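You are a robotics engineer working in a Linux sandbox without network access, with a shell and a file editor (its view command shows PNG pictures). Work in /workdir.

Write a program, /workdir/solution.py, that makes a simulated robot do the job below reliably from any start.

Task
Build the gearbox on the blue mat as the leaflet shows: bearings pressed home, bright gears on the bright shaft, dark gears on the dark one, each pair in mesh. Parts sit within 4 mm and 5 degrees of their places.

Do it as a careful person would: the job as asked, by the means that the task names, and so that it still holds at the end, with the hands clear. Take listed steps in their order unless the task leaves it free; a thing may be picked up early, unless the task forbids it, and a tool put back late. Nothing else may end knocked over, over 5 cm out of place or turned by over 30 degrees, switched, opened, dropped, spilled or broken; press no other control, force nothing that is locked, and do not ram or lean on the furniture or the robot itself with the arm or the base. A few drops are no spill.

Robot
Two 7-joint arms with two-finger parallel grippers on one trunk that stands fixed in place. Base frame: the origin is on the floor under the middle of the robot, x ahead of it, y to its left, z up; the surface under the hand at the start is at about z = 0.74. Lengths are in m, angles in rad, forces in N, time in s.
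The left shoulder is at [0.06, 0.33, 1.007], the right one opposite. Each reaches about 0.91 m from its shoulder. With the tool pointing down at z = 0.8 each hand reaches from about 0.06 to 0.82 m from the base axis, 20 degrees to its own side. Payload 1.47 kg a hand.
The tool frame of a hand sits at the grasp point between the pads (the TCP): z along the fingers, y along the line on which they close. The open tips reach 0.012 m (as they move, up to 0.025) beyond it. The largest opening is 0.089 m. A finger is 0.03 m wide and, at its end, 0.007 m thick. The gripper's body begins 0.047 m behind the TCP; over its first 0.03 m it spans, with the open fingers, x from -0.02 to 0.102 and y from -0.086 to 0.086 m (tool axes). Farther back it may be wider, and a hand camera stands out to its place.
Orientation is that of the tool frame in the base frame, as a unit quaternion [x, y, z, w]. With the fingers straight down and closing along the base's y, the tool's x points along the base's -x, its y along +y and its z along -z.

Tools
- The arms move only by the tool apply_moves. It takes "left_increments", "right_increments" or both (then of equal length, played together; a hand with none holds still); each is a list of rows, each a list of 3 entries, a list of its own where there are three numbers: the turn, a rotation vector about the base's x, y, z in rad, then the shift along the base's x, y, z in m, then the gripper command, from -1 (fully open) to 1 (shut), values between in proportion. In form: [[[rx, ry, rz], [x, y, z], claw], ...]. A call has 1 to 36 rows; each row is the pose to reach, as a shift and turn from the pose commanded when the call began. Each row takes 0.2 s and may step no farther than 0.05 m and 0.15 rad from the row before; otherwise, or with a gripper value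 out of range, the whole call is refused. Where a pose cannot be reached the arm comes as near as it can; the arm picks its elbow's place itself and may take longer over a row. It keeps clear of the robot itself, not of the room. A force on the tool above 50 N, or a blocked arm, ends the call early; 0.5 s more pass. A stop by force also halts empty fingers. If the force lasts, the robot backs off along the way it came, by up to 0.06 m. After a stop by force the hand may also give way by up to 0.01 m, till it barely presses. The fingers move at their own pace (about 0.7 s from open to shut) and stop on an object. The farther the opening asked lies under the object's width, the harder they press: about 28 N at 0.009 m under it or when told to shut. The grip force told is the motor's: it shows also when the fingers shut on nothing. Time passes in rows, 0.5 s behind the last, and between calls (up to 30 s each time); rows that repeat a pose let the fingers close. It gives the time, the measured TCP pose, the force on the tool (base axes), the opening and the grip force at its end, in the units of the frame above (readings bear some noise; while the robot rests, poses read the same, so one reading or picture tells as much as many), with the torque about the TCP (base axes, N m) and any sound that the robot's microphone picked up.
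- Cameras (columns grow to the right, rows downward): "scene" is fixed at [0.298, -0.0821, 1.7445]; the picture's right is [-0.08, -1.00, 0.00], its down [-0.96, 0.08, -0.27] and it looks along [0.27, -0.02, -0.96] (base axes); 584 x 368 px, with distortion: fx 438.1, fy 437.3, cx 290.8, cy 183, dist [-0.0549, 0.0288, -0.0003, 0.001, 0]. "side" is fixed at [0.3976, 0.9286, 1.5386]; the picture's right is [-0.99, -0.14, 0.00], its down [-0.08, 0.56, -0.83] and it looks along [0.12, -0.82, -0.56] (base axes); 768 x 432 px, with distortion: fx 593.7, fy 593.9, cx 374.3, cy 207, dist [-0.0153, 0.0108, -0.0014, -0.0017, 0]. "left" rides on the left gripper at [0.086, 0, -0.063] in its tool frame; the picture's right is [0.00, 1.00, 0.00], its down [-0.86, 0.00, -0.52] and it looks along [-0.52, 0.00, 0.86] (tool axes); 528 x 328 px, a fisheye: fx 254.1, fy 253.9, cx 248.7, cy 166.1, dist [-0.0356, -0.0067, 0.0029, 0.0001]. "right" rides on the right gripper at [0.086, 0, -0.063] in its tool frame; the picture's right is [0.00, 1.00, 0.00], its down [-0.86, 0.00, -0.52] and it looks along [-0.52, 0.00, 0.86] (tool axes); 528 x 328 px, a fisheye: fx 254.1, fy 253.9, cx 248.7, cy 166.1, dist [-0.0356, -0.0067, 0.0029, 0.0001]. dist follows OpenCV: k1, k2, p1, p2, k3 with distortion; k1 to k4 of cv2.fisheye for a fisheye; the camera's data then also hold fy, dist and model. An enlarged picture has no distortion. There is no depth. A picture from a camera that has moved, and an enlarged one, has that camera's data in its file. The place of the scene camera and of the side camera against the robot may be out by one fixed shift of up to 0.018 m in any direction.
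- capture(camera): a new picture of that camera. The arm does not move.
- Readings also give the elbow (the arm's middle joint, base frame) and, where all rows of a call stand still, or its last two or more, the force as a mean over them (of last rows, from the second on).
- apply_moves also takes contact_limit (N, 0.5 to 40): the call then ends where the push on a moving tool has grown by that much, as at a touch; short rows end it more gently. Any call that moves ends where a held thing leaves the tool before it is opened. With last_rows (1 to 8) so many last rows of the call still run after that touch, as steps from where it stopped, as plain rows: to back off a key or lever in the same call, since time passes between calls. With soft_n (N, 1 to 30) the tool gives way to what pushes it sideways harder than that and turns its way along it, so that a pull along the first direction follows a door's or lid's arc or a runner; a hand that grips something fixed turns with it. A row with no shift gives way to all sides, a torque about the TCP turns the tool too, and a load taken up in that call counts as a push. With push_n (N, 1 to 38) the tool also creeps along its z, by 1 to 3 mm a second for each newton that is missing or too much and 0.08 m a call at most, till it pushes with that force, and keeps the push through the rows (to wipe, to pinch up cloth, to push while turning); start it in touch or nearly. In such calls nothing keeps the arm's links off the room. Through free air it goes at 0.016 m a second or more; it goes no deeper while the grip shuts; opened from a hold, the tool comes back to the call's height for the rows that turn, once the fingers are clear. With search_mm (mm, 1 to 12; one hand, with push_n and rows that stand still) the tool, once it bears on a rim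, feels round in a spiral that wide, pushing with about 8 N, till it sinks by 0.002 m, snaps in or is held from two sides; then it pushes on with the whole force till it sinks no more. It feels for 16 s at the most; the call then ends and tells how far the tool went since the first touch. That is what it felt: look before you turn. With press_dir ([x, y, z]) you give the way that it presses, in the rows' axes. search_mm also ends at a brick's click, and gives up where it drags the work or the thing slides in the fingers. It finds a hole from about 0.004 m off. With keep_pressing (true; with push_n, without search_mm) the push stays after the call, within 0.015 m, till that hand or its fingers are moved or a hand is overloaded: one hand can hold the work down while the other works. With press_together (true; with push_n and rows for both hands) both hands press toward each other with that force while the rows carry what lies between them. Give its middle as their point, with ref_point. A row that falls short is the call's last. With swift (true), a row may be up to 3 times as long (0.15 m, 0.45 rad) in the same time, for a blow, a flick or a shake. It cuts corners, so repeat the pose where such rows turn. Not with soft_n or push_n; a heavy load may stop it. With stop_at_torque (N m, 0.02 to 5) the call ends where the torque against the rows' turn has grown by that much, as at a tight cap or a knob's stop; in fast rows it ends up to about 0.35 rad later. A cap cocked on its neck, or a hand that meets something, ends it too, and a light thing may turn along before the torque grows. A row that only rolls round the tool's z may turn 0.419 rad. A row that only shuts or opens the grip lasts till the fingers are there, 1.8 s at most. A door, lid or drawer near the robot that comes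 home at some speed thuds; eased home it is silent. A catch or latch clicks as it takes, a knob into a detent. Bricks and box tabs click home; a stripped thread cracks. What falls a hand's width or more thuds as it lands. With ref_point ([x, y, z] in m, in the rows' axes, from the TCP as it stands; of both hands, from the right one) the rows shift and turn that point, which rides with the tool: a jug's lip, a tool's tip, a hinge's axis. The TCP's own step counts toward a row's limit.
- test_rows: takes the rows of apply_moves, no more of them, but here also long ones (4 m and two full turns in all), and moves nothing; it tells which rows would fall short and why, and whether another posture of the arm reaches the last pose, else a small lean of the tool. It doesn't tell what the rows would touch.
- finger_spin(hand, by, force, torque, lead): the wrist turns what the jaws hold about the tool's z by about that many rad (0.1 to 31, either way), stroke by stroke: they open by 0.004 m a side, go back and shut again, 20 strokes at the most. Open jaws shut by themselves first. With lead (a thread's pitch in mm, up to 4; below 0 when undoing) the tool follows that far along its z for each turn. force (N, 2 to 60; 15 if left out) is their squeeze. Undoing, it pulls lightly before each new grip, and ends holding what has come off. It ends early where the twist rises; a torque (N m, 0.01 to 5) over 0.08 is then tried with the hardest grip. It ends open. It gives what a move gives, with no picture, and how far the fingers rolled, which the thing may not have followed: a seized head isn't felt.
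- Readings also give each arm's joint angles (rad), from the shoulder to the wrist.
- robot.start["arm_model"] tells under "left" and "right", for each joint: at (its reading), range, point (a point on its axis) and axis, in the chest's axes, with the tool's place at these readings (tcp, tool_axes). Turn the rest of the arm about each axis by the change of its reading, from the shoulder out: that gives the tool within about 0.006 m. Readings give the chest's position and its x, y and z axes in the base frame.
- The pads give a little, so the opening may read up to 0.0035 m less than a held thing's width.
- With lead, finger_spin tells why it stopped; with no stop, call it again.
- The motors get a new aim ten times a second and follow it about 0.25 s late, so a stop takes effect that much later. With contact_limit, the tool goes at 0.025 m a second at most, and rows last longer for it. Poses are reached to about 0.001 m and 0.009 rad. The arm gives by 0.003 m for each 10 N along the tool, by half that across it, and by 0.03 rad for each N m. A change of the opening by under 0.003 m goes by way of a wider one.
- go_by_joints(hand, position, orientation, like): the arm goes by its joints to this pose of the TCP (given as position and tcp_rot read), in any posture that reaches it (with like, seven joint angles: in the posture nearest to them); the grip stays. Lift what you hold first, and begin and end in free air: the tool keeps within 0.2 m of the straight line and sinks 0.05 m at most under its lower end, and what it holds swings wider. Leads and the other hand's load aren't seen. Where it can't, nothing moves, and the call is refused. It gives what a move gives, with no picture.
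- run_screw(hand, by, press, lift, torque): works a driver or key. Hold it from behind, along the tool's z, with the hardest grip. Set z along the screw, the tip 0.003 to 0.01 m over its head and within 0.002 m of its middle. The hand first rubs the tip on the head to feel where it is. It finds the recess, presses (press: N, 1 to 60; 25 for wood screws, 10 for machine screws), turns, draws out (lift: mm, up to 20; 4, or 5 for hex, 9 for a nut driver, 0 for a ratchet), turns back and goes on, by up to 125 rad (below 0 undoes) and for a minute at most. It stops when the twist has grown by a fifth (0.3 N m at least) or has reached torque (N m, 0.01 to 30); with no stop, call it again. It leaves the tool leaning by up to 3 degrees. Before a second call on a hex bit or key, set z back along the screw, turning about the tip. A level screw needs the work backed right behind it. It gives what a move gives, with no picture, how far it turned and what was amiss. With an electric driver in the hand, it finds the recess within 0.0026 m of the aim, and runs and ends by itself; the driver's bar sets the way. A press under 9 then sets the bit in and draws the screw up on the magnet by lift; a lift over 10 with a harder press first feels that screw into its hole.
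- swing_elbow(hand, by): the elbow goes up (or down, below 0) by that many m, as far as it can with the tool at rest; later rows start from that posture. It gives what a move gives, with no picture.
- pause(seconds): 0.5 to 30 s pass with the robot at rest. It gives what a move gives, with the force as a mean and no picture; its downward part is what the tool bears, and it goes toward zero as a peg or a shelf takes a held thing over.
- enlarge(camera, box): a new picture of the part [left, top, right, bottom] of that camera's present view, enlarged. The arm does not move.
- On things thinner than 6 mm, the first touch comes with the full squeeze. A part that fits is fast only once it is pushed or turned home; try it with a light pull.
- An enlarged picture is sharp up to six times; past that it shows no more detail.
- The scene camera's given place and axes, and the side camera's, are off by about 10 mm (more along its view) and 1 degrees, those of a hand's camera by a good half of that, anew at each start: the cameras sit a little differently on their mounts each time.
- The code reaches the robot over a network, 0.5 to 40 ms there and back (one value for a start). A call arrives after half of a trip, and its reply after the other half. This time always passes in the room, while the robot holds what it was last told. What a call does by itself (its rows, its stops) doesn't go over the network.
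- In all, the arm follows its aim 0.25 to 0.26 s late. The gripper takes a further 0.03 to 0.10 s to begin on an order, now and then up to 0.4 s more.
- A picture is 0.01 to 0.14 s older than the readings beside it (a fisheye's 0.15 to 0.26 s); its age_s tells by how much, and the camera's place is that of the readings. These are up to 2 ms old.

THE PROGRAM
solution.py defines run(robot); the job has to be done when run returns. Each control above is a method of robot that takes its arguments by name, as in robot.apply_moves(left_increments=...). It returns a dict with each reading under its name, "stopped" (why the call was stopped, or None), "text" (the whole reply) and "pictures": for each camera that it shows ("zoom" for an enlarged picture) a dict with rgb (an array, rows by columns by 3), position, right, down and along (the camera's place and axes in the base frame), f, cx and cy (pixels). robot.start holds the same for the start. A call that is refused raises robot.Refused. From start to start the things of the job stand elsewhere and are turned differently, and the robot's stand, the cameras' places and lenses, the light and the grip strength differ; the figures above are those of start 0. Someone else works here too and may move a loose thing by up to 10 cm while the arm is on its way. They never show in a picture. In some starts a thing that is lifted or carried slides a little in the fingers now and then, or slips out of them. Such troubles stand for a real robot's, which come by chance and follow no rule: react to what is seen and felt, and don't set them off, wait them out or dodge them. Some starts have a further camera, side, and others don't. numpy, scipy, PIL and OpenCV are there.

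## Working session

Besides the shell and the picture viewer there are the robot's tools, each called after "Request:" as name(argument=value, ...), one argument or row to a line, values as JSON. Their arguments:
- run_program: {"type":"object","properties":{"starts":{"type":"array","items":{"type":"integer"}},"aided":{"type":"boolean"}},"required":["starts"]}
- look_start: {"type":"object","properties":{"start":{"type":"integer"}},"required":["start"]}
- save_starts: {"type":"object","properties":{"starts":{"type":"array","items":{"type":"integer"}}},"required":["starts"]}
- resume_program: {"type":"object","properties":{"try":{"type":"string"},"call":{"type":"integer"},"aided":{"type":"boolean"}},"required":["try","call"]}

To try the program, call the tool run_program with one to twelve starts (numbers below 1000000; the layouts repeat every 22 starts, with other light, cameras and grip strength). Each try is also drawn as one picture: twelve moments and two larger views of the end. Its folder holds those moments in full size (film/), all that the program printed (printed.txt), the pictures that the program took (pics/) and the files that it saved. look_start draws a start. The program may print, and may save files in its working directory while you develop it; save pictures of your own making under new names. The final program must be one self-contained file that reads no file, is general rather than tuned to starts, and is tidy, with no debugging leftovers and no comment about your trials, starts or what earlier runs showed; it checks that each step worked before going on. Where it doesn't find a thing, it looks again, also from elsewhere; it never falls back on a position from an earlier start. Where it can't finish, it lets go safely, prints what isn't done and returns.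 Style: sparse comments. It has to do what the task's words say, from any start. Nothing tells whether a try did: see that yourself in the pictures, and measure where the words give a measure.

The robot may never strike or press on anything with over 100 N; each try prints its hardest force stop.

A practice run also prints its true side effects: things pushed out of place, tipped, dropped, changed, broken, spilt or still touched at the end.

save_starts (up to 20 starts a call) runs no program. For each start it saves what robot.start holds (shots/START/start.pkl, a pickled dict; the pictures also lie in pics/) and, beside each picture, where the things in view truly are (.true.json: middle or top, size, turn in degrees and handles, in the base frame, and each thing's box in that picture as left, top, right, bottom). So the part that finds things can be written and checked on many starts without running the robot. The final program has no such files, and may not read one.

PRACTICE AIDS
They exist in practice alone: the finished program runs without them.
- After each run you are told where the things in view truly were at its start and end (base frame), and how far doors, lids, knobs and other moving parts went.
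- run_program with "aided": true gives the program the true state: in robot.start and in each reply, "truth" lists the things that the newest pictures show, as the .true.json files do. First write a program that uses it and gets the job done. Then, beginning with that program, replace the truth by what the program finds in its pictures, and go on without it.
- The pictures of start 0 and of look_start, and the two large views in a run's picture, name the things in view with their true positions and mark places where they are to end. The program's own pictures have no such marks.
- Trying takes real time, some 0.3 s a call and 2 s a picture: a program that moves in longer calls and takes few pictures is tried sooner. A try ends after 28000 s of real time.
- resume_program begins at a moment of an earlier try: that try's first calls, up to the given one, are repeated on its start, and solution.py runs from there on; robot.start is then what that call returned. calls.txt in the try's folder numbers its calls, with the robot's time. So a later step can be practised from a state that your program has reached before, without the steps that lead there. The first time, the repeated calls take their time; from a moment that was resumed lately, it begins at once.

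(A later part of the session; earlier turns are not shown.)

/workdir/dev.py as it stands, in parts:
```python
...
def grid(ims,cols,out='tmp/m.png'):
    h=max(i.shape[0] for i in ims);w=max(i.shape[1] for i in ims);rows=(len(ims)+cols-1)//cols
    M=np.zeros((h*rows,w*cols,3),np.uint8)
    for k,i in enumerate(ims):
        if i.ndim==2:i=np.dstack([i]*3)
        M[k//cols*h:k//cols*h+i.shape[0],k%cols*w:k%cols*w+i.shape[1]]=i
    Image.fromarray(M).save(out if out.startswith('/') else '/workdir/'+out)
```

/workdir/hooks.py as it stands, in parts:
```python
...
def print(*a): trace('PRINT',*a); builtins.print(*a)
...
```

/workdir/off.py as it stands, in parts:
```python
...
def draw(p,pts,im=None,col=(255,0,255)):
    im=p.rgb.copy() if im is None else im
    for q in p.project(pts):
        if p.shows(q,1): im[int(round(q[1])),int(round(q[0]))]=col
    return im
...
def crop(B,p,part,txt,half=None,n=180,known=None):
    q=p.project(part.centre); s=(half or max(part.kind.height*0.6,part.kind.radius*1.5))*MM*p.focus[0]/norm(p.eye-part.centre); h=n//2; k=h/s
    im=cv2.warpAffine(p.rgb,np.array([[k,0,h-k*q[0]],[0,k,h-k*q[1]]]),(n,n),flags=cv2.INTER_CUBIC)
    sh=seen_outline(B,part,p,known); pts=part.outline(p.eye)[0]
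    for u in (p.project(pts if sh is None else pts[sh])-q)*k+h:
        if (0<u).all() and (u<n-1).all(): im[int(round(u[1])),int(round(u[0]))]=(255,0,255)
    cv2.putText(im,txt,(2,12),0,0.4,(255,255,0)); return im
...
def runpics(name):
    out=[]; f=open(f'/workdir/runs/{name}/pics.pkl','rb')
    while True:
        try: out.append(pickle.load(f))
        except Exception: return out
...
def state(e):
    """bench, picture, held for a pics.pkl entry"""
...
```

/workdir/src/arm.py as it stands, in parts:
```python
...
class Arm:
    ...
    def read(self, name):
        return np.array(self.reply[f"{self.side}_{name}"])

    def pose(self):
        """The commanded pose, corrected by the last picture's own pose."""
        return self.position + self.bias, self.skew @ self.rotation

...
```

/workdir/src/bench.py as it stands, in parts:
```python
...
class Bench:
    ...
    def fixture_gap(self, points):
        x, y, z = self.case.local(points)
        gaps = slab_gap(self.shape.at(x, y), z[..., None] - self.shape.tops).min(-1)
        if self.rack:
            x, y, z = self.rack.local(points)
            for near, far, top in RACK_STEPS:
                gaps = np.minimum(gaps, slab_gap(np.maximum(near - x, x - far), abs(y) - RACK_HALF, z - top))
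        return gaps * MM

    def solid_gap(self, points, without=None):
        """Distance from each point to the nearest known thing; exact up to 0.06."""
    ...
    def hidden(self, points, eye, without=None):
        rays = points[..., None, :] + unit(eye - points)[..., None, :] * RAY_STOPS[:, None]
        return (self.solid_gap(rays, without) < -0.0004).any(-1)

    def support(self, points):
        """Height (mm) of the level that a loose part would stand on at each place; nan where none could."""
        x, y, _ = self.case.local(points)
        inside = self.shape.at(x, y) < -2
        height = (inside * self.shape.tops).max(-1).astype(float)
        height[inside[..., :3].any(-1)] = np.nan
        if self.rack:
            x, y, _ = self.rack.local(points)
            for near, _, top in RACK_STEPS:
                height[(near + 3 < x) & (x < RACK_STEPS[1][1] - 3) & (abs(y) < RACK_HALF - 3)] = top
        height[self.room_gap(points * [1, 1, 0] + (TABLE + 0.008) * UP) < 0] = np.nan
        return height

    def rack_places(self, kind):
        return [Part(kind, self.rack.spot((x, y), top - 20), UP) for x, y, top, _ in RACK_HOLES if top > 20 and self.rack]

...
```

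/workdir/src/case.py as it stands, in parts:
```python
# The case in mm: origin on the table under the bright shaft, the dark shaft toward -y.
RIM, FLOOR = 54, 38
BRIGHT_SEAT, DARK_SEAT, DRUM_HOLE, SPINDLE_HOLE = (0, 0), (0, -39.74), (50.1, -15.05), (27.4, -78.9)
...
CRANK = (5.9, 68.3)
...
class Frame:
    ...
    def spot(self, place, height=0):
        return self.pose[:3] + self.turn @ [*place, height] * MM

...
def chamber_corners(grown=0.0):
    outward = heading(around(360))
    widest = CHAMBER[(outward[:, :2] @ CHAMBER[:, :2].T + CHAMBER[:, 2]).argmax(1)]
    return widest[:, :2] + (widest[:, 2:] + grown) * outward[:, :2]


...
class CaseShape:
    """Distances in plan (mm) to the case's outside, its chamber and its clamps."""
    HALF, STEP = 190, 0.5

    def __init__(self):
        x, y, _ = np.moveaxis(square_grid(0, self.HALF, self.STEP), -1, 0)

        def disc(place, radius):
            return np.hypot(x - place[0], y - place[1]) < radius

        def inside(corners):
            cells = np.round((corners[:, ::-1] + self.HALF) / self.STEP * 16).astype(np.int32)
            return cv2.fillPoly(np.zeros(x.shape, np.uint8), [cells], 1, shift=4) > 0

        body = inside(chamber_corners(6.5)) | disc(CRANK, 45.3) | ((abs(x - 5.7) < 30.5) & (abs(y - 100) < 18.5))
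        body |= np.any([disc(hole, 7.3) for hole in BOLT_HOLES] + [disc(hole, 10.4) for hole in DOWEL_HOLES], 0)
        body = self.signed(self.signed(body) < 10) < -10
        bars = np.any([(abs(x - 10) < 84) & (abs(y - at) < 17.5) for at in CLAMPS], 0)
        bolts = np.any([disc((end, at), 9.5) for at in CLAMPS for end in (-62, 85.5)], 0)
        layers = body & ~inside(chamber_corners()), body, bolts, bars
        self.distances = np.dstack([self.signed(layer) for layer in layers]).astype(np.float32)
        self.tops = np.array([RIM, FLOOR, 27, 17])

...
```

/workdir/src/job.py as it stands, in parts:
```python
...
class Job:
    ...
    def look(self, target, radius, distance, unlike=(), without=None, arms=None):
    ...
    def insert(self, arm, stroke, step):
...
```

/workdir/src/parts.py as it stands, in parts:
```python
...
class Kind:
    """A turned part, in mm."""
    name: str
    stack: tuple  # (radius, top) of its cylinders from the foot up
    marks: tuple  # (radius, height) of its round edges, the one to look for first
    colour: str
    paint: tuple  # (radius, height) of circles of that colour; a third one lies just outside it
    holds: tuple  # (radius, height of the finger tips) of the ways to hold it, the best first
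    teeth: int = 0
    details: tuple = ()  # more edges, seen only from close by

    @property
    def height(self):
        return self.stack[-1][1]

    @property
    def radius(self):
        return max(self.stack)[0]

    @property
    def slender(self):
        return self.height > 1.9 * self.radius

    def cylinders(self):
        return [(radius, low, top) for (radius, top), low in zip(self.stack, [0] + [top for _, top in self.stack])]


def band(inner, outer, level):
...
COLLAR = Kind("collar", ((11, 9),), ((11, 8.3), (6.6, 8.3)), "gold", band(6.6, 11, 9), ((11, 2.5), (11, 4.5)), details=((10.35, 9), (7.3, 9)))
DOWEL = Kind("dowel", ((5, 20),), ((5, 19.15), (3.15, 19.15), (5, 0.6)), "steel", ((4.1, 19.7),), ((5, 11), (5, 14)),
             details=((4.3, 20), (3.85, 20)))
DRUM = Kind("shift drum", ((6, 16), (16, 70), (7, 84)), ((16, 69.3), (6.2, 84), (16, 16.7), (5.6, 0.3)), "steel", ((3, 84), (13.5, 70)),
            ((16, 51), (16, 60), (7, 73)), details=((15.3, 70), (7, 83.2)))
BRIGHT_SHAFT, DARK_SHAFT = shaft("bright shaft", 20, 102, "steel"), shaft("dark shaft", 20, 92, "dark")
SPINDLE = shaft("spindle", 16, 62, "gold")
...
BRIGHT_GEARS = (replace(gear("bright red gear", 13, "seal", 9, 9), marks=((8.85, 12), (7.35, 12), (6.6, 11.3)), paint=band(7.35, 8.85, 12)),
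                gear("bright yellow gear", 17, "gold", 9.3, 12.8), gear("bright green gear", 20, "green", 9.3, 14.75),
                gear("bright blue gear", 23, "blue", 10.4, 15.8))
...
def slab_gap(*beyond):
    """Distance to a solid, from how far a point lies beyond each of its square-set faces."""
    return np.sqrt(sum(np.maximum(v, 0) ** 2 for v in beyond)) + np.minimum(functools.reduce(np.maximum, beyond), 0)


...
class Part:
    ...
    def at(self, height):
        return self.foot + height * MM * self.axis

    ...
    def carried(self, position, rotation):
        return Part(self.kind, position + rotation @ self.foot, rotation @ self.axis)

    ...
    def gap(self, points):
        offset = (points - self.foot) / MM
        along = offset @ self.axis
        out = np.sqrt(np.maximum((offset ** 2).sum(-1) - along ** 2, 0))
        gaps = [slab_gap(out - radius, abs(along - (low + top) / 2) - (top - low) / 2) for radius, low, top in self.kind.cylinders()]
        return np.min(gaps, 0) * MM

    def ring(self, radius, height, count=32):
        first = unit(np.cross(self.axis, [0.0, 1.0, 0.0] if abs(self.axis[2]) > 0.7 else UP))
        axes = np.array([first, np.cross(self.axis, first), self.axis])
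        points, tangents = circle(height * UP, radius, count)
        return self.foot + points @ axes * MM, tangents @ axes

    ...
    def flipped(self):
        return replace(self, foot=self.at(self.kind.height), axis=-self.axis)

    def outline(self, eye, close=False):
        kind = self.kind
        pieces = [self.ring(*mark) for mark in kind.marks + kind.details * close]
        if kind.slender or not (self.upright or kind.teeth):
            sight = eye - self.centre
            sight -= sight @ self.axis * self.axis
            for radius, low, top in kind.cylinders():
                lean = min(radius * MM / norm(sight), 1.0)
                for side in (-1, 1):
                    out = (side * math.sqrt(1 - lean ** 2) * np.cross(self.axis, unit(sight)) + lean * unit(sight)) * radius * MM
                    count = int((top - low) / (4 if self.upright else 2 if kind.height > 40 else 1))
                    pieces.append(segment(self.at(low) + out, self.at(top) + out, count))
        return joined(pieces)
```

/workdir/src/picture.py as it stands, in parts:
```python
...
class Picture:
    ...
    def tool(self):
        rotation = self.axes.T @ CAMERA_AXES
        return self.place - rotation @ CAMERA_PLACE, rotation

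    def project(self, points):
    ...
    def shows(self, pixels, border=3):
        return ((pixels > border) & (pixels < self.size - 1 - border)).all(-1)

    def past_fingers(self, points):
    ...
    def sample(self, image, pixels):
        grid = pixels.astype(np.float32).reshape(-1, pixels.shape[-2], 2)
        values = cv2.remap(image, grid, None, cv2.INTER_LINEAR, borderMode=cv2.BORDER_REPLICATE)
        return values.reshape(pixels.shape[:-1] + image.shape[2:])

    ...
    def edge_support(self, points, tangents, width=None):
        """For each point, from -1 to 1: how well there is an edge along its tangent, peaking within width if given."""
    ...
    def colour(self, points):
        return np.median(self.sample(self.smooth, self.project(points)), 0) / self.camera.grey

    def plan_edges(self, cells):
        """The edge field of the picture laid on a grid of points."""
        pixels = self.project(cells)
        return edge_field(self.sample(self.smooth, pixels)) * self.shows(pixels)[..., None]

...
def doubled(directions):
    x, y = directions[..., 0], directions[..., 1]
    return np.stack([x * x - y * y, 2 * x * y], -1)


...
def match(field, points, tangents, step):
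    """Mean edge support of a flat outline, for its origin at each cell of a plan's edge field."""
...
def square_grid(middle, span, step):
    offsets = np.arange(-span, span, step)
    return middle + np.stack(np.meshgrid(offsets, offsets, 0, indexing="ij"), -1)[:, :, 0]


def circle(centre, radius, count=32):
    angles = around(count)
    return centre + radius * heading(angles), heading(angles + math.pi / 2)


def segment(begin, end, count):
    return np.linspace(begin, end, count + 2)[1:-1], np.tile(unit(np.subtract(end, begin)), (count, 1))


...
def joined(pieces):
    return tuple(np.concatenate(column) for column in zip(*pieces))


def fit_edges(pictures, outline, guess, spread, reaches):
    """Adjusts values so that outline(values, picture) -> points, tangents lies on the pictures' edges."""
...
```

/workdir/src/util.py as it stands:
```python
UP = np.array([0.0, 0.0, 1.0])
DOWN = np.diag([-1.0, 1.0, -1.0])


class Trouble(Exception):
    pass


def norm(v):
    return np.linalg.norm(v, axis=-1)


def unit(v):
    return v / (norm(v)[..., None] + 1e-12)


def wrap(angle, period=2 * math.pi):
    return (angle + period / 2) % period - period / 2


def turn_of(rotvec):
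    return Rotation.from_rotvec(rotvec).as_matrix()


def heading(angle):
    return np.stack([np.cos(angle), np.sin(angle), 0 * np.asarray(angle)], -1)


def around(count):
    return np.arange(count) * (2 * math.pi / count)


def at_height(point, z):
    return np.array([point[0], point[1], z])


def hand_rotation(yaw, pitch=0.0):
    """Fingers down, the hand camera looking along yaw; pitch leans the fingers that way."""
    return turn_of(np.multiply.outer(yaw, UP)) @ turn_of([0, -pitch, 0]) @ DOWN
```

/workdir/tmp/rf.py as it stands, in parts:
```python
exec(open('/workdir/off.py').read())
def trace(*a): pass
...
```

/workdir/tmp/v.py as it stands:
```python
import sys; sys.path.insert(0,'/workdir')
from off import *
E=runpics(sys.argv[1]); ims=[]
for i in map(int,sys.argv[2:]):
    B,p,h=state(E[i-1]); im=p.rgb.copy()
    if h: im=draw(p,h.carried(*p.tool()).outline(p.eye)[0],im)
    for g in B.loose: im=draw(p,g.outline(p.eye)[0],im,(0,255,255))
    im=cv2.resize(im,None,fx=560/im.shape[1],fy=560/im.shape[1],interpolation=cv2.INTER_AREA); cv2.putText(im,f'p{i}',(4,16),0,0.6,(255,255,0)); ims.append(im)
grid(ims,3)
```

View /workdir/tmp/m.png

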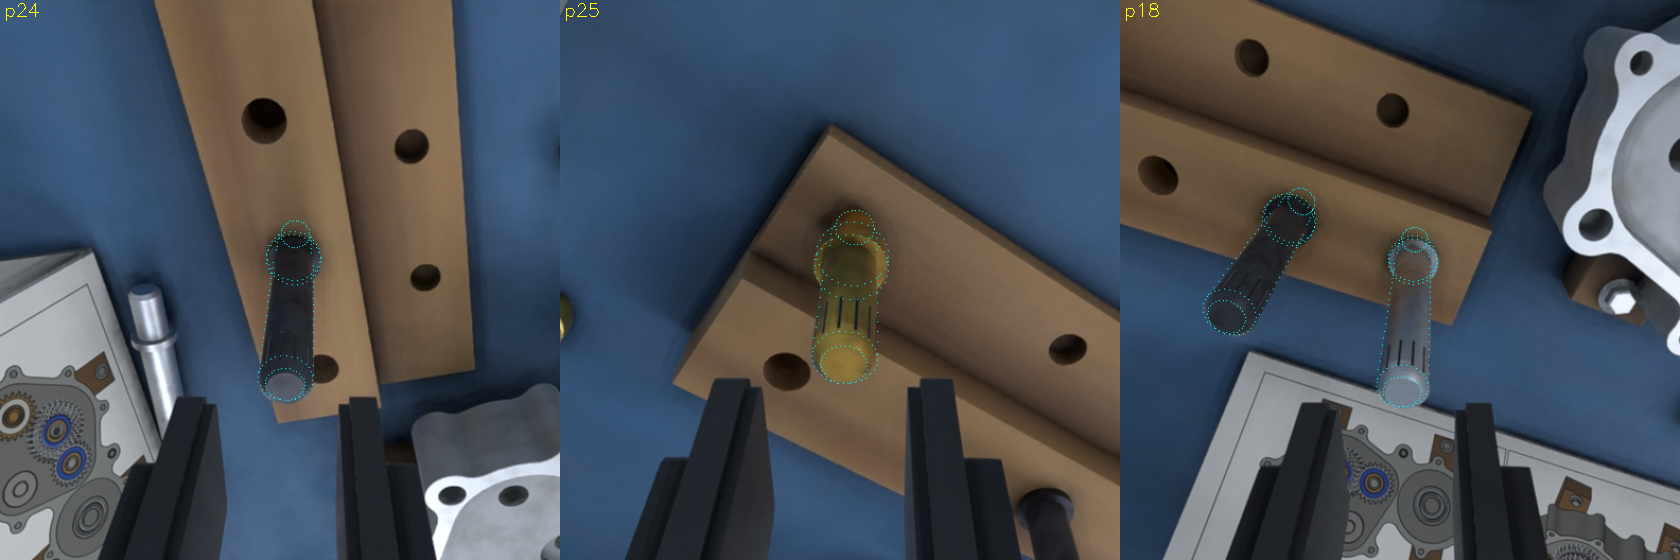

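```bash
cd /workdir && cp -r src old/src_019 && python - <<'E'
import re
p='/workdir/src/parts.py'; s=open(p).read()
s=s.replace('''    @property
    def slender(self):
        return self.height > 1.9 * self.radius

    def cylinders(self):
        return [(radius, low, top) for (radius, top), low in zip(self.stack, [0] + [top for _, top in self.stack])]
''','''    @property
    def slender(self):
        return self.height > 1.9 * self.radius

    @property
    def long(self):
        """The others are alike at both ends."""
        return self.height > 40

    def cylinders(self):
        return [(radius, low, top) for (radius, top), low in zip(self.stack, [0] + [top for _, top in self.stack])]

    def ride(self, tilt):
        """The height of its centre when it touches a table at that tilt."""
        return max(radius * math.sin(tilt) + (self.height / 2 - low) * math.cos(tilt) for radius, low, _ in self.cylinders()) * MM
''')
i=s.index('    def outline(self, eye, close=False):')
s=s[:i]+'''    def skin(self):
        return np.concatenate([self.ring(radius, height, 16)[0] for radius, low, top in self.kind.cylinders()
                               for height in np.linspace(low, top, 2 + int(top - low) // 8)])

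    def outline(self, eye, close=False):
        """Its edges' points, tangents and sides as in edge_pattern; also for a batch of poses."""
        points, tangents, sides = edge_pattern(self.kind, close)
        across = unit(np.cross(self.axis, eye - self.centre + 1e-6))
        axes = np.stack(np.broadcast_arrays(np.cross(across, self.axis), across, self.axis), -2)
        points = self.foot[..., None, :] + points @ axes * MM
        angles = np.arccos(np.clip((unit(eye - points) * self.axis[..., None, :]).sum(-1), -1, 1))
        return points, tangents @ axes, sides[np.round(angles / SIGHT_STEP).astype(int), np.arange(sides.shape[1])]


@functools.lru_cache(maxsize=None)
def edge_pattern(kind, close):
    """A kind's edges, x toward the eye; and at each angle of sight the side (0 to 3) of its image that each bounds, -1 if hidden."""
    marks = kind.marks + kind.details * close
    pieces = [(*circle(height * UP, radius), np.zeros(32)) for radius, height in marks]
    pieces += [(*circle((kind.height - height) * UP, radius), np.full(32, 0.77)) for radius, height in marks if not kind.long]
    for (radius, low, top), side in itertools.product(kind.cylinders(), (-1, 1)):
        count = int(top - low) // (2 if kind.long else 1)
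        least = np.resize([0.1, 0.6, 0.35, 0.85] if kind.slender else [0.77], count)
        pieces.append((*segment([0, side * radius, low], [0, side * radius, top], count), least))
    points, tangents, least = joined(pieces)
    sides, solid, offsets = [], Part(kind, np.zeros(3), UP), points - kind.height / 2 * UP
    for angle in np.arange(0, math.pi + SIGHT_STEP / 2, SIGHT_STEP):
        sight, upward = np.array([math.sin(angle), 0, math.cos(angle)]), np.array([-math.cos(angle), 0, math.sin(angle)])
        shown = solid.gap((points[:, None] + np.arange(2, 90, 3)[:, None] * sight) * MM).min(1) > -0.0004
        shown &= math.sin(min(angle, math.pi / 2)) >= least
        sides.append(np.where(shown, np.where(abs(tangents @ upward) > abs(tangents[:, 1]), offsets[:, 1] > 0, 2 + (offsets @ upward > 0)), -1))
    return points, tangents, np.array(sides)
'''
s=s.replace('''KIT = [''','''SIGHT_STEP = math.radians(5)
KIT = [''')
open(p,'w').write(s)

p='/workdir/src/case.py'; s=open(p).read()
s=s.replace("RIM, FLOOR = 54, 38","RIM, FLOOR, UNDERSIDE = 54, 38, 17")
s=s.replace("layers = body & ~inside(chamber_corners()), body, bolts, bars","layers = body & ~inside(chamber_corners()) & ~disc(CRANK, 38.7), body, bolts, bars")
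s=s.replace("self.tops = np.array([RIM, FLOOR, 27, 17])","self.tops, self.bottoms = np.array([RIM, FLOOR, 27, UNDERSIDE]), np.array([UNDERSIDE, UNDERSIDE, 0, -9])")
s=s.replace('"""Distances in plan (mm) to the case\'s outside, its chamber and its clamps."""','"""Distances in plan (mm) to the case\'s walls, its body, the clamps\' bolts and their bars."""')
open(p,'w').write(s)
p='/workdir/src/bench.py'; s=open(p).read()
s=s.replace("gaps = slab_gap(self.shape.at(x, y), z[..., None] - self.shape.tops).min(-1)","gaps = slab_gap(self.shape.at(x, y), np.maximum(z[..., None] - self.shape.tops, self.shape.bottoms - z[..., None])).min(-1)")
s=s.replace('''        height = (inside * self.shape.tops).max(-1).astype(float)
        height[inside[..., :3].any(-1)] = np.nan
''','''        height = np.where(inside[..., :3].any(-1), np.nan, inside[..., 3] * UNDERSIDE)
''')
open(p,'w').write(s)
E
cat > src/sight.py <<'E'
PLAN_STEP = 0.0008
LEAST_TINTS = {"red": (0.07, -0.033, -0.037), "seal": (0.036, -0.016, -0.02), "gold": (0.036, 0.014, -0.05),
               "green": (-0.04, 0.05, -0.01), "blue": (-0.06, -0.012, 0.072)}


def ways(shifts=(), turns=()):
    """The freedoms of a fit: shifts and turns, each as large as is to be expected."""
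    return np.array([(*shift, 0, 0, 0) for shift in shifts] + [(0, 0, 0, *turn) for turn in turns])


def ways_on_table(part):
    return ways(0.003 * np.eye(3)[:2], [] if part.upright else [0.06 * UP])


def ways_in_space(part):
    return ways(0.004 * np.eye(3), 0.1 * frame_of(part.axis).T[:2])


def peaks(score, count):
    cells = np.argwhere((score == cv2.dilate(score, np.ones((9, 9)))) & (score > 0.15))
    return sorted(map(tuple, cells), key=lambda cell: -score[cell])[:count]


def ramp(value, low, high):
    return float(np.clip((value - low) / (high - low), 0, 1))


def colour_match(colour, samples):
    levels, tints = samples[:2].mean(1), samples / (samples.sum(1, keepdims=True) + 1e-6) - 1 / 3
    if colour not in LEAST_TINTS:
        shade = ramp(levels.min(), 0.62, 0.8) if colour == "steel" else ramp(levels[0], 0.82, 0.7) * ramp(levels[0], 0.25, 0.35)
        return shade * ramp(norm(tints).max(), 0.05, 0.03)
    least = np.array(LEAST_TINTS[colour])
    amounts = tints @ least / (least @ least)
    ends = ramp(amounts[2] / max(amounts[:2].min(), 1e-6), 1, 0.7) if len(amounts) > 2 else ramp(levels[0], 0.45, 0.6)
    return ramp(amounts[:2].min(), 0.4, 0.9) * ramp(unit(tints[:2].mean(0)) @ unit(least), 0.86, 0.95) * ends


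def tooth_match(part, picture):
    teeth = part.kind.teeth
    colours = picture.sample(picture.smooth, picture.project(part.ring(0.9 * teeth, 9.5, 8 * teeth)[0]))
    power = (abs(np.fft.rfft(colours, axis=0) / len(colours)) ** 2).sum(1)
    return min(1.0, 0.4 + 1.2 * math.sqrt(power[teeth] / (power[8:teeth + 8].sum() + 0.005)))


def paint_match(part, picture):
    """From 0 to 1: how well the colour of the face or the flank is the kind's."""
    kind, sight = part.kind, unit(picture.eye - part.centre)
    if not kind.long and sight @ part.axis < 0:
        part = part.flipped()
    matches = []
    if sight @ part.axis > 0.4:
        matches.append(colour_match(kind.colour, np.array([picture.colour(part.ring(*ring)[0]) for ring in kind.paint])))
    if kind is DARK_SHAFT or (not part.upright and (kind.slender or kind is COLLAR)):
        line, across = segment(part.at(0.3 * kind.height), part.at(0.8 * kind.height), 20)[0], unit(np.cross(part.axis, sight))
        for side in (-0.6, 0, 0.6) if kind.colour == "steel" else (0,):
            out = kind.holds[0][0] * MM * (side * across + math.sqrt(1 - side ** 2) * np.cross(across, part.axis))
            matches.append(colour_match(kind.colour, picture.colour(line + out)[None]))
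    return max(matches, default=0.6)


def seen_outline(bench, part, picture, known=None, close=False):
    """The part's edges that the picture shows; None if too few."""
    points, tangents, sides = part.outline(picture.eye, close)
    shown = (sides >= 0) & picture.shows(picture.project(points)) & picture.past_fingers(points)
    if not shown.any() or (part.upright and not picture.shows(picture.project(part.at(part.kind.height)))):
        return None
    shown[shown] = ~bench.hidden(points[shown], picture.eye, known)
    return (points[shown], tangents[shown], sides[shown]) if shown.sum() > (0.55 if part.upright else 0.35) * (sides >= 0).sum() else None


def fit_shape(bench, part, pictures, freedoms, known=None, span=0.0, close=False):
    """The part moved till its edges lie on those of the pictures, with a score from 0 to 1 for each that shows it; or None."""
    seen = {picture: seen_outline(bench, part, picture, known, close) for picture in pictures}
    pictures = [picture for picture in pictures if seen[picture] is not None]
    if not pictures:
        return None
    centre, start = part.centre, np.zeros(6)

    def outline(amounts, picture):
        change, (points, tangents, _) = start + amounts @ freedoms, seen[picture]
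        turn = turn_of(change[3:])
        return centre + change[:3] + (points - centre) @ turn.T, tangents @ turn.T

    if span:
        shifts = square_grid(0, span, 0.0008).reshape(-1, 3)[:, :2] @ unit(freedoms[:2, :3])
        points, tangents, _ = seen[pictures[0]]
        start[:3] = shifts[pictures[0].edge_support(points[::2] + shifts[:, None], tangents[::2], 0.0009).mean(1).argmax()]
    scale = pictures[0].focus[0] / norm(pictures[0].eye - centre)
    widths = (0.001, 0.0006) if len(freedoms) < 3 else (0.002, 0.0012, 0.0007)
    amounts = fit_edges(pictures, outline, np.zeros(len(freedoms)), np.ones(len(freedoms)), [max(1.5, width * scale) for width in widths + (0.0003,) * close])
    sights = []
    for picture in pictures:
        support, sides = picture.edge_support(*outline(amounts, picture), 0.0007), seen[picture][2]
        weakest = min([support[sides == side].mean() for side in range(4) if (sides == side).sum() > 5] + [1])
        sights.append((max(support.mean() if part.upright else (support.mean() + weakest) / 2, 0), picture.eye))
    change = start + amounts @ freedoms
    return replace(part.moved(change[:3], change[3:]), sights=tuple(sights))


def sighted(bench, part, pictures, freedoms, known=None, span=0.0):
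    """As fit_shape, the scores also weighed by colour and teeth."""
    part = fit_shape(bench, part, pictures, freedoms, known, span)
    if part is not None:
        showing = [picture for picture in pictures if any(np.array_equal(picture.eye, eye) for _, eye in part.sights)]
        paint = np.mean([paint_match(part, each) * (tooth_match(part, each) if part.kind.teeth and part.upright else 1) for each in showing])
        part.sights = tuple((score * paint, eye) for score, eye in part.sights)
    return part


def fair_sight(part, picture):
    sight = picture.eye - part.centre
    return norm(sight) < 0.52 and unit(sight)[2] > 0.6


def clashes(part, other):
    balls = part.balls()
    return (other.gap(balls[:, :3]) - balls[:, 3]).min() < -0.003


# ---- parts that stand on the table

def standing_guesses(bench, picture, kinds):
    middle = at_height(picture.middle(), bench.case.pose[2])
    cells = square_grid(middle, min(0.2, 0.7 * norm(middle - picture.eye) * picture.size[0] / picture.focus[0]), PLAN_STEP)
    support = cv2.resize(bench.support(cells[1::3, 1::3]), cells.shape[:2], interpolation=cv2.INTER_NEAREST)
    feet, fields, guesses = cells + np.nan_to_num(support)[..., None] * MM * UP, {}, []
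    for kind in kinds:
        if kind in (BRIGHT_SHAFT, DARK_SHAFT, SPINDLE):
            guesses += bench.rack_places(kind)
        if kind in (BRIGHT_SHAFT, DARK_SHAFT):
            continue
        level = kind.marks[0][1]
        if round(level / 3) not in fields:
            fields[round(level / 3)] = picture.plan_edges(feet + level * MM * UP)
        rings = joined([circle(0, radius * MM, 64) for radius, height in kind.marks if abs(height - level) < 2])
        score = match(fields[round(level / 3)], *rings, PLAN_STEP) * np.isfinite(support)
        guesses += [Part(kind, feet[cell].copy(), UP) for cell in peaks(score, 16 if kind.slender else 4)]
    return guesses


def recheck(bench, picture):
    """Corrects the known loose parts by a picture, and forgets those that it shows are not there."""
    for part in sorted(bench.loose, key=lambda each: each.score):
        found = sighted(bench, part, [picture], ways_on_table(part), part, 0.004) if fair_sight(part, picture) else None
        if found is None:
            continue
        if found.score < (0.15 if part.sure else 0.24):
            bench.loose.remove(part)
            continue
        if norm(picture.eye - part.centre) < 1.2 * min(norm(eye - part.centre) for _, eye in part.sights) + 0.05:
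            part.foot, part.axis = found.foot, found.axis
        part.sights += found.sights


def discover(bench, picture, kinds):
    """Adds the standing parts that a picture shows, in place of weaker ones at the same spot."""
    found = []
    for guess in standing_guesses(bench, picture, kinds):
        rivals = [part for part in bench.loose if clashes(guess, part)]
        if any(part.score > 0.6 or part.kind == guess.kind for part in rivals):
            continue
        if fair_sight(guess, picture) and paint_match(guess, picture) > 0.15:
            found.append(sighted(bench, guess, [picture], ways_on_table(guess), next(iter(rivals), None), 0.007 * guess.kind.long))
    for part in sorted((each for each in found if each and each.score > 0.33), key=lambda each: -each.score):
        rivals = [other for other in bench.loose if clashes(part, other)]
        if all(part.score > other.score + 0.1 * other.sure for other in rivals) and not any(clashes(part, other) for other in bench.fitted):
            if rivals or seen_outline(bench, part, picture) is not None:
                bench.loose = [other for other in bench.loose if other not in rivals] + [part]


# ---- parts that lie anyhow

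def aspects(kind):
    """Axes, in a camera's frame, for all the ways that a kind can look."""
    reach, axes = max(kind.height / 2, kind.radius), []
    for tilt in (0.6, 0.9, 1.15, 1.57) if kind.slender else (0.2, 0.55, 0.8, 1.0, 1.2, 1.45):
        count = min(math.ceil(2 * reach * math.sin(tilt)), 72 if kind.slender else 20)
        axes += list(heading(around(count)) * math.sin(tilt) - math.cos(tilt) * UP)
    return np.array(axes)


def fallen_guesses(bench, picture, kind, count=6):
    """Poses in which the picture may show the part; their depth and their slope toward the eye are rough."""
    step, axes = PLAN_STEP * (1.7 if kind.long else 1), aspects(kind)
    points, tangents, sides = (values[:, ::2] for values in Part(kind, -axes * kind.height / 2 * MM, axes).outline(-0.3 * UP))
    offsets = np.round(points[..., :2] / step).astype(int)
    channels = np.round(np.arctan2(-tangents[..., 1], tangents[..., 0]) / math.pi * 12).astype(int) % 12
    pad, found = abs(offsets).max(), []
    for distance in norm(picture.middle() - picture.eye) * 0.93 ** np.arange(-3, 7):
        angles = square_grid(0, distance * math.atan(picture.size[0] / 2 / picture.focus[0]) + pad * step, step) / distance
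        rays = (angles * np.sinc(norm(angles) / math.pi)[..., None] + np.cos(norm(angles))[..., None] * UP) @ picture.axes
        field = picture.plan_edges(picture.eye + distance * rays)
        maps = np.array([cv2.blur(cv2.dilate(field @ way, np.ones((2, 2))), (2, 2)) for way in doubled(heading(around(12) / 2)).astype(np.float32)])
        maps -= cv2.blur(maps.mean(0), (5, 5))
        busy = cv2.blur(norm(field), (pad, pad))[pad:-pad:2, pad:-pad:2] > 0.04
        centres = picture.eye + distance * rays[pad:-pad:2, pad:-pad:2]
        busy[busy] = abs(bench.solid_gap(centres[busy]) - 0.014) < 0.016
        cells = np.ravel_multi_index(2 * np.argwhere(busy).T + pad, field.shape[:2])
        if not len(cells):
            continue
        scores = []
        for offset, channel, side in zip(offsets, channels, sides):
            members = (side[side >= 0, None] == np.unique(side[side >= 0])).astype(np.float32)
            means = maps.ravel()[cells[:, None] + (channel * maps[0].size + offset @ [len(field), 1])[side >= 0]] @ (members / members.sum(0))
            scores.append((means @ members.sum(0) / members.sum() + means.min(1)) / 2)
        best, which = np.zeros(busy.shape), np.zeros(busy.shape, int)
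        best[busy], which[busy] = np.max(scores, 0), np.argmax(scores, 0)
        for cell in peaks(best, 2 * count):
            axis = turn_of(np.cross(picture.axes[2], unit(centres[cell] - picture.eye))) @ (axes[which[cell]] @ picture.axes)
            guess = Part(kind, centres[cell] - axis * kind.height / 2 * MM, axis)
            if seen_outline(bench, guess, picture) is not None:
                found.append((best[cell] * (0.3 + paint_match(guess, picture)), guess))
    guesses = []
    for _, guess in sorted(found, key=lambda each: -each[0]):
        if all(norm(unit(guess.centre - picture.eye) - unit(other.centre - picture.eye)) > 0.025 for other in guesses):
            guesses.append(guess)
    return guesses[:count]


def best_pose(part, pictures, changes):
    """Of these changes (shift, turn) to a part's pose, the one whose edges the pictures bear out best."""
    moved, total = part.moved(changes[:, :3], changes[:, 3:]), 0
    for picture in pictures:
        points, tangents, sides = (values[:, ::3] for values in moved.outline(picture.eye))
        shown = (sides >= 0) & picture.shows(picture.project(points)) & picture.past_fingers(points)
        total = total + (picture.edge_support(points, tangents) * shown).sum(1) / (shown.sum(1) + 8)
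    return replace(moved, foot=moved.foot[total.argmax()], axis=moved.axis[total.argmax()])


def lattice(*spans):
    """All sums of one step out of each span; a span is a change and the multiples of it."""
    return sum(np.multiply.outer(steps, change) for (change, _), steps in zip(spans, np.meshgrid(*(span[1] for span in spans)))).reshape(-1, 6)


def placed_in_space(bench, guess, pictures, known=None):
    """A guess from the first picture, fitted freely to all that show it; None unless it rests on something."""
    pictures = [each for each in pictures if fair_sight(guess, each) and seen_outline(bench, guess, each, known) is not None][:4]
    if len(pictures) < 2:
        return None
    kind, ray = guess.kind, unit(guess.centre - pictures[0].eye)
    depth, slope = ways([ray], [unit(np.cross(guess.axis, ray))])
    part = best_pose(guess, pictures, lattice((depth, np.arange(-0.03, 0.031, 0.003)), (slope, np.arange(-1.7, 1.71, 0.1 if kind.long else 0.2))))
    scatter = np.random.default_rng(0).normal(size=(300, 5))
    scatter[0] = 0
    for size in (0.6, 0.4, 0.25):
        part = best_pose(part, pictures, size * scatter * [1, 1, 1, *[1 if kind.long else 2.5] * 2] @ ways_in_space(part))
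    fits = []
    for start in (part, part.flipped()) if kind.long else (part if part.axis[2] > 0 else part.flipped(),):
        fit = fit_shape(bench, start, pictures, ways_in_space(start), known)
        fits.append(fit and sighted(bench, fit, pictures, ways_in_space(fit), known))
    part = max(filter(None, fits), key=lambda fit: fit.score, default=None)
    return part if part and abs(bench.solid_gap(part.skin(), known).min()) < 0.005 else None
E
cat >> src/util.py <<'E'


def frame_of(axis):
    """A rotation that takes the vertical to axis."""
    return turn_of(unit(np.cross(UP, axis + [1e-9, 0, 0])) * math.acos(np.clip(axis[2], -1, 1)))
E
python - <<'E'
p='/workdir/src/parts.py'; s=open(p).read()
s=s.replace('''        first = unit(np.cross(self.axis, [0.0, 1.0, 0.0] if abs(self.axis[2]) > 0.7 else UP))
        axes = np.array([first, np.cross(self.axis, first), self.axis])
        points, tangents = circle(height * UP, radius, count)
''','''        axes, (points, tangents) = frame_of(self.axis).T, circle(height * UP, radius, count)
''')
open(p,'w').write(s)
p='/workdir/off.py'; s=open(p).read()
s=s.replace("sh=seen_outline(B,part,p,known); pts=part.outline(p.eye)[0]","sh=seen_outline(B,part,p,known); pts=vis(part,p) if sh is None else sh[0]")
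s=s.replace("p.project(pts if sh is None else pts[sh])","p.project(pts)")
s+='''def vis(g,p):
    a,_,s=g.outline(p.eye); return a[s>=0]
def things(e):
    T=e.get('truth') or []; return T.get('things',T) if isinstance(T,dict) else T
def trace(*a): pass
'''
open(p,'w').write(s)
p='/workdir/tmp/v.py'; s=open(p).read()
s=s.replace("h.carried(*p.tool()).outline(p.eye)[0]","vis(h.carried(*p.tool()),p)").replace("g.outline(p.eye)[0]","vis(g,p)")
open(p,'w').write(s)
E
cat > tmp/f.py <<'E'
import sys; sys.path.insert(0,'/workdir')
from off import *
C=[('0',DARK_SHAFT,28,31,(629,-339,752),83),('0',SPINDLE,34,37,(829,-343,749),89),('0',DOWEL,40,43,(507,-283,745),90),('0',COLLAR,54,57,(429,-182,751),90),
('2',SPINDLE,32,35,(606,-355,748),94),('2',DOWEL,50,53,(510,-19,745),90),('5',SPINDLE,33,36,(566,-304,748),94),('5',DOWEL,45,48,(840,-418,745),90),
('14',BRIGHT_SHAFT,20,23,(769,-257,748),92),('14',DRUM,33,36,(579,-265,756),90),('14',DOWEL,39,42,(534,-270,745),90),('14',DOWEL,45,48,(539,-120,745),90),
('2',BRIGHT_GEARS[0],76,79,(395,30,746),0),('14',COLLAR,56,59,(600,-340,744),0)]
ims=[]
for n in [int(a) for a in sys.argv[1:]] or range(len(C)):
    r,kind,a,b,c,tilt=C[n]; E=runpics('019_start'+r)[a-1:b]; P=[state(e)[1] for e in E]; B=state(E[-1])[0]; c=np.array(c)*MM; out=[]
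    for ps in (P[:2],P[2:]):
        t=time.time(); G=fallen_guesses(B,ps[0],kind); t1=time.time()
        F=[(i,placed_in_space(B,g,ps)) for i,g in enumerate(G)]; t2=time.time()
        F=sorted([(i,f) for i,f in F if f],key=lambda x:-x[1].score)
        rk=[i for i,g in enumerate(G) if norm(ps[0].project(g.centre)-ps[0].project(c))<20]
        out.append(f"rk{rk} {t1-t:.0f}+{t2-t1:.0f}s "+' '.join(f"[{f.score:.2f} e{norm(f.centre-c)*1e3:.1f} t{math.degrees(math.acos(f.axis[2])):.0f}]" for i,f in F[:3]))
        g=F[0][1] if F else G[0] if G else None
        if g: ims+=[crop(B,p,g,f"{n} {g.score if F else 0:.2f}") for p in ps]
    print(n,kind.name,tilt,' || '.join(out),flush=True)
grid(ims,8)
E
timeout 550 python tmp/f.py
```

```text
0 dark shaft 83 rk[0] 3+2s [0.25 e3.7 t91] [0.03 e43.1 t71] || rk[0] 2+2s 
1 spindle 89 rk[2, 4] 2+2s  || rk[] 1+2s 
2 dowel 90 rk[2] 2+1s [0.17 e150.9 t88] [0.00 e128.1 t35] || rk[2] 1+1s [0.31 e0.8 t83] [0.17 e102.9 t72] [0.00 e116.2 t74]
3 collar 90 rk[1] 1+1s [0.64 e141.3 t11] [0.31 e1.1 t44] || rk[0] 1+1s [0.51 e1.1 t91] [0.00 e136.9 t81]
4 spindle 94 rk[] 2+2s  || rk[] 1+2s 
5 dowel 90 rk[1] 2+1s [0.40 e1.0 t85] [0.08 e120.6 t74] [0.04 e83.9 t85] || rk[5] 2+1s [0.22 e70.9 t5] [0.20 e5.2 t59] [0.19 e99.2 t47]
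6 spindle 94 rk[1] 2+2s  || rk[0] 1+1s [0.39 e1.2 t93] [0.00 e109.4 t49]
7 dowel 90 rk[0, 1] 2+1s [0.29 e1.7 t86] [0.08 e13.7 t18] [0.05 e135.1 t90] || rk[0] 1+0s [0.35 e1.7 t90]
8 bright shaft 92 rk[] 4+2s  || rk[] 2+2s [0.14 e78.0 t33] [0.05 e56.5 t24]
9 shift drum 90 rk[] 2+2s [0.06 e96.7 t37] || rk[1] 1+2s [0.12 e28.7 t67] [0.05 e55.2 t122]
10 dowel 90 rk[] 2+1s [0.33 e188.4 t57] || rk[] 1+1s [0.13 e84.4 t50]
11 dowel 90 rk[3] 2+1s  || rk[] 1+1s [0.04 e88.9 t81]
12 bright red gear 0 rk[0] 1+1s [0.48 e2.0 t21] [0.05 e94.5 t31] [0.00 e112.1 t6] || rk[0, 1] 1+1s [0.62 e1.1 t9] [0.00 e113.8 t52]
13 collar 0 rk[0] 2+1s [0.98 e1.0 t2] [0.21 e116.7 t34] || rk[0] 1+1s [0.96 e0.9 t1] [0.29 e5.2 t2]
```

```bash
cd /workdir && cat > tmp/ft.py <<'E'
import sys; sys.path.insert(0,'/workdir')
from off import *
src=open('tmp/f.py').read(); exec(src[src.index('C=['):src.index('ims=[]')])
ims=[]; TR=[]
for n,(r,kind,a,b,c,tilt) in enumerate(C):
    E=runpics('019_start'+r)[a-1:b]; P=[state(e)[1] for e in E]; B=state(E[-1])[0]; c=np.array(c)*MM
    ax=np.array([math.sin(math.radians(tilt)),0,math.cos(math.radians(tilt))]); g=Part(kind,c-ax*kind.height/2*MM,ax)
    g=best_pose(g,P,np.array([[x,y,0,0,0,t] for t in around(120) for x in(-.001,0,.001) for y in (-.001,0,.001)]))
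    f=fit_shape(B,g,P,ways_in_space(g)); TR.append((f.foot,f.axis))
    s=''
    for p in P:
        o=seen_outline(B,f,p)
        if o is None: s+=' | -'; continue
        su=p.edge_support(o[0],o[1],0.0007); s0=p.edge_support(o[0],o[1])
        s+=' | '+' '.join(f"{s0[o[2]==k].mean()*10:.0f}/{su[o[2]==k].mean()*10:.0f}" if (o[2]==k).any() else '-' for k in range(4))+f" p{paint_match(f,p):.1f}"
    print(n,kind.name,f"e{norm(f.centre-c)*1e3:.1f} t{math.degrees(math.acos(f.axis[2])):.0f}/{tilt} g{B.solid_gap(f.skin()).min()*1e3:.1f}",s)
    if n<12: ims+=[crop(B,p,f,f"{n}",n=190) for p in P]
pickle.dump(TR,open('tmp/ftrue.pkl','wb')); grid(ims,8)
E
timeout 550 python tmp/ft.py 2>&1 | grep -v Warn
```

```text
0 dark shaft e1.1 t83/83 g0.3  | 5/3 6/4 4/4 4/4 p1.0 | 6/4 6/6 6/6 3/3 p1.0 | 6/5 6/5 4/4 5/5 p1.0 | 5/4 7/7 2/2 5/5 p1.0
1 spindle e1.3 t88/89 g-33.6  | 8/7 8/8 2/2 - p1.0 | - | 7/7 7/7 5/4 - p1.0 | 8/8 8/8 4/4 - p1.0
2 dowel e0.8 t90/90 g-0.3  | 9/9 7/3 4/3 2/1 p1.0 | 8/5 9/9 3/3 0/-0 p1.0 | 9/9 3/2 4/3 0/0 p1.0 | 5/5 5/4 7/7 -1/0 p1.0
3 collar e1.1 t90/90 g-0.3  | 9/6 7/7 0/0 4/4 p1.0 | 7/5 7/7 8/7 5/5 p1.0 | 8/6 6/5 6/5 7/5 p1.0 | 6/4 8/8 7/5 7/6 p1.0
4 spindle e1.2 t94/94 g0.5  | 8/7 8/9 5/5 4/4 p1.0 | 7/7 7/7 5/4 7/5 p1.0 | 8/8 8/7 7/6 3/3 p1.0 | 7/7 8/8 4/4 8/7 p1.0
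5 dowel e0.9 t85/90 g-0.7  | 8/8 7/4 4/3 6/6 p1.0 | 5/5 8/5 1/1 4/5 p1.0 | 5/3 6/2 6/5 -3/-1 p1.0 | 9/9 7/3 4/5 3/2 p1.0
6 spindle e1.3 t94/94 g0.1  | 8/7 8/8 4/4 4/4 p1.0 | 7/7 8/7 5/3 3/2 p1.0 | 8/8 9/9 3/3 3/4 p1.0 | 8/7 7/7 6/5 3/3 p1.0
7 dowel e1.6 t90/90 g0.4  | 8/8 6/3 2/1 3/2 p1.0 | 8/8 6/6 0/1 6/6 p1.0 | 9/6 9/9 1/1 6/5 p1.0 | 5/5 8/8 4/4 5/6 p1.0
8 bright shaft e1.0 t92/92 g-1.1  | 6/3 8/4 4/3 -1/1 p1.0 | 9/7 9/9 3/3 2/3 p1.0 | 9/9 9/8 7/6 2/2 p1.0 | 7/4 5/2 -1/1 7/6 p1.0
9 shift drum e0.6 t90/90 g0.1  | 8/7 9/8 6/5 9/8 p1.0 | 7/7 8/8 9/6 8/7 p1.0 | 8/7 8/8 9/7 5/3 p1.0 | 7/7 8/8 4/4 9/9 p1.0
10 dowel e0.7 t90/90 g0.0  | 8/8 8/3 0/0 4/3 p1.0 | 7/6 5/3 0/0 6/5 p1.0 | 5/5 5/6 -0/1 3/3 p1.0 | 6/7 5/3 4/5 3/2 p1.0
11 dowel e0.8 t92/90 g-0.8  | 9/8 9/8 4/3 4/3 p1.0 | 3/1 -5/-1 - 6/6 p1.0 | 6/6 6/3 3/3 4/6 p1.0 | 7/6 9/8 4/3 1/1 p1.0
12 bright red gear e0.5 t2/0 g-0.0  | 8/7 7/4 8/6 9/6 p1.0 | 8/6 8/5 9/7 6/5 p1.0 | 8/7 9/8 10/9 9/7 p1.0 | 7/5 8/6 10/7 8/6 p1.0
13 collar e0.9 t1/0 g-0.2  | 10/10 10/10 10/10 10/10 p1.0 | 10/10 10/10 10/10 10/10 p1.0 | 10/10 10/10 10/10 10/10 p1.0 | 10/9 10/9 10/10 10/10 p1.0
```

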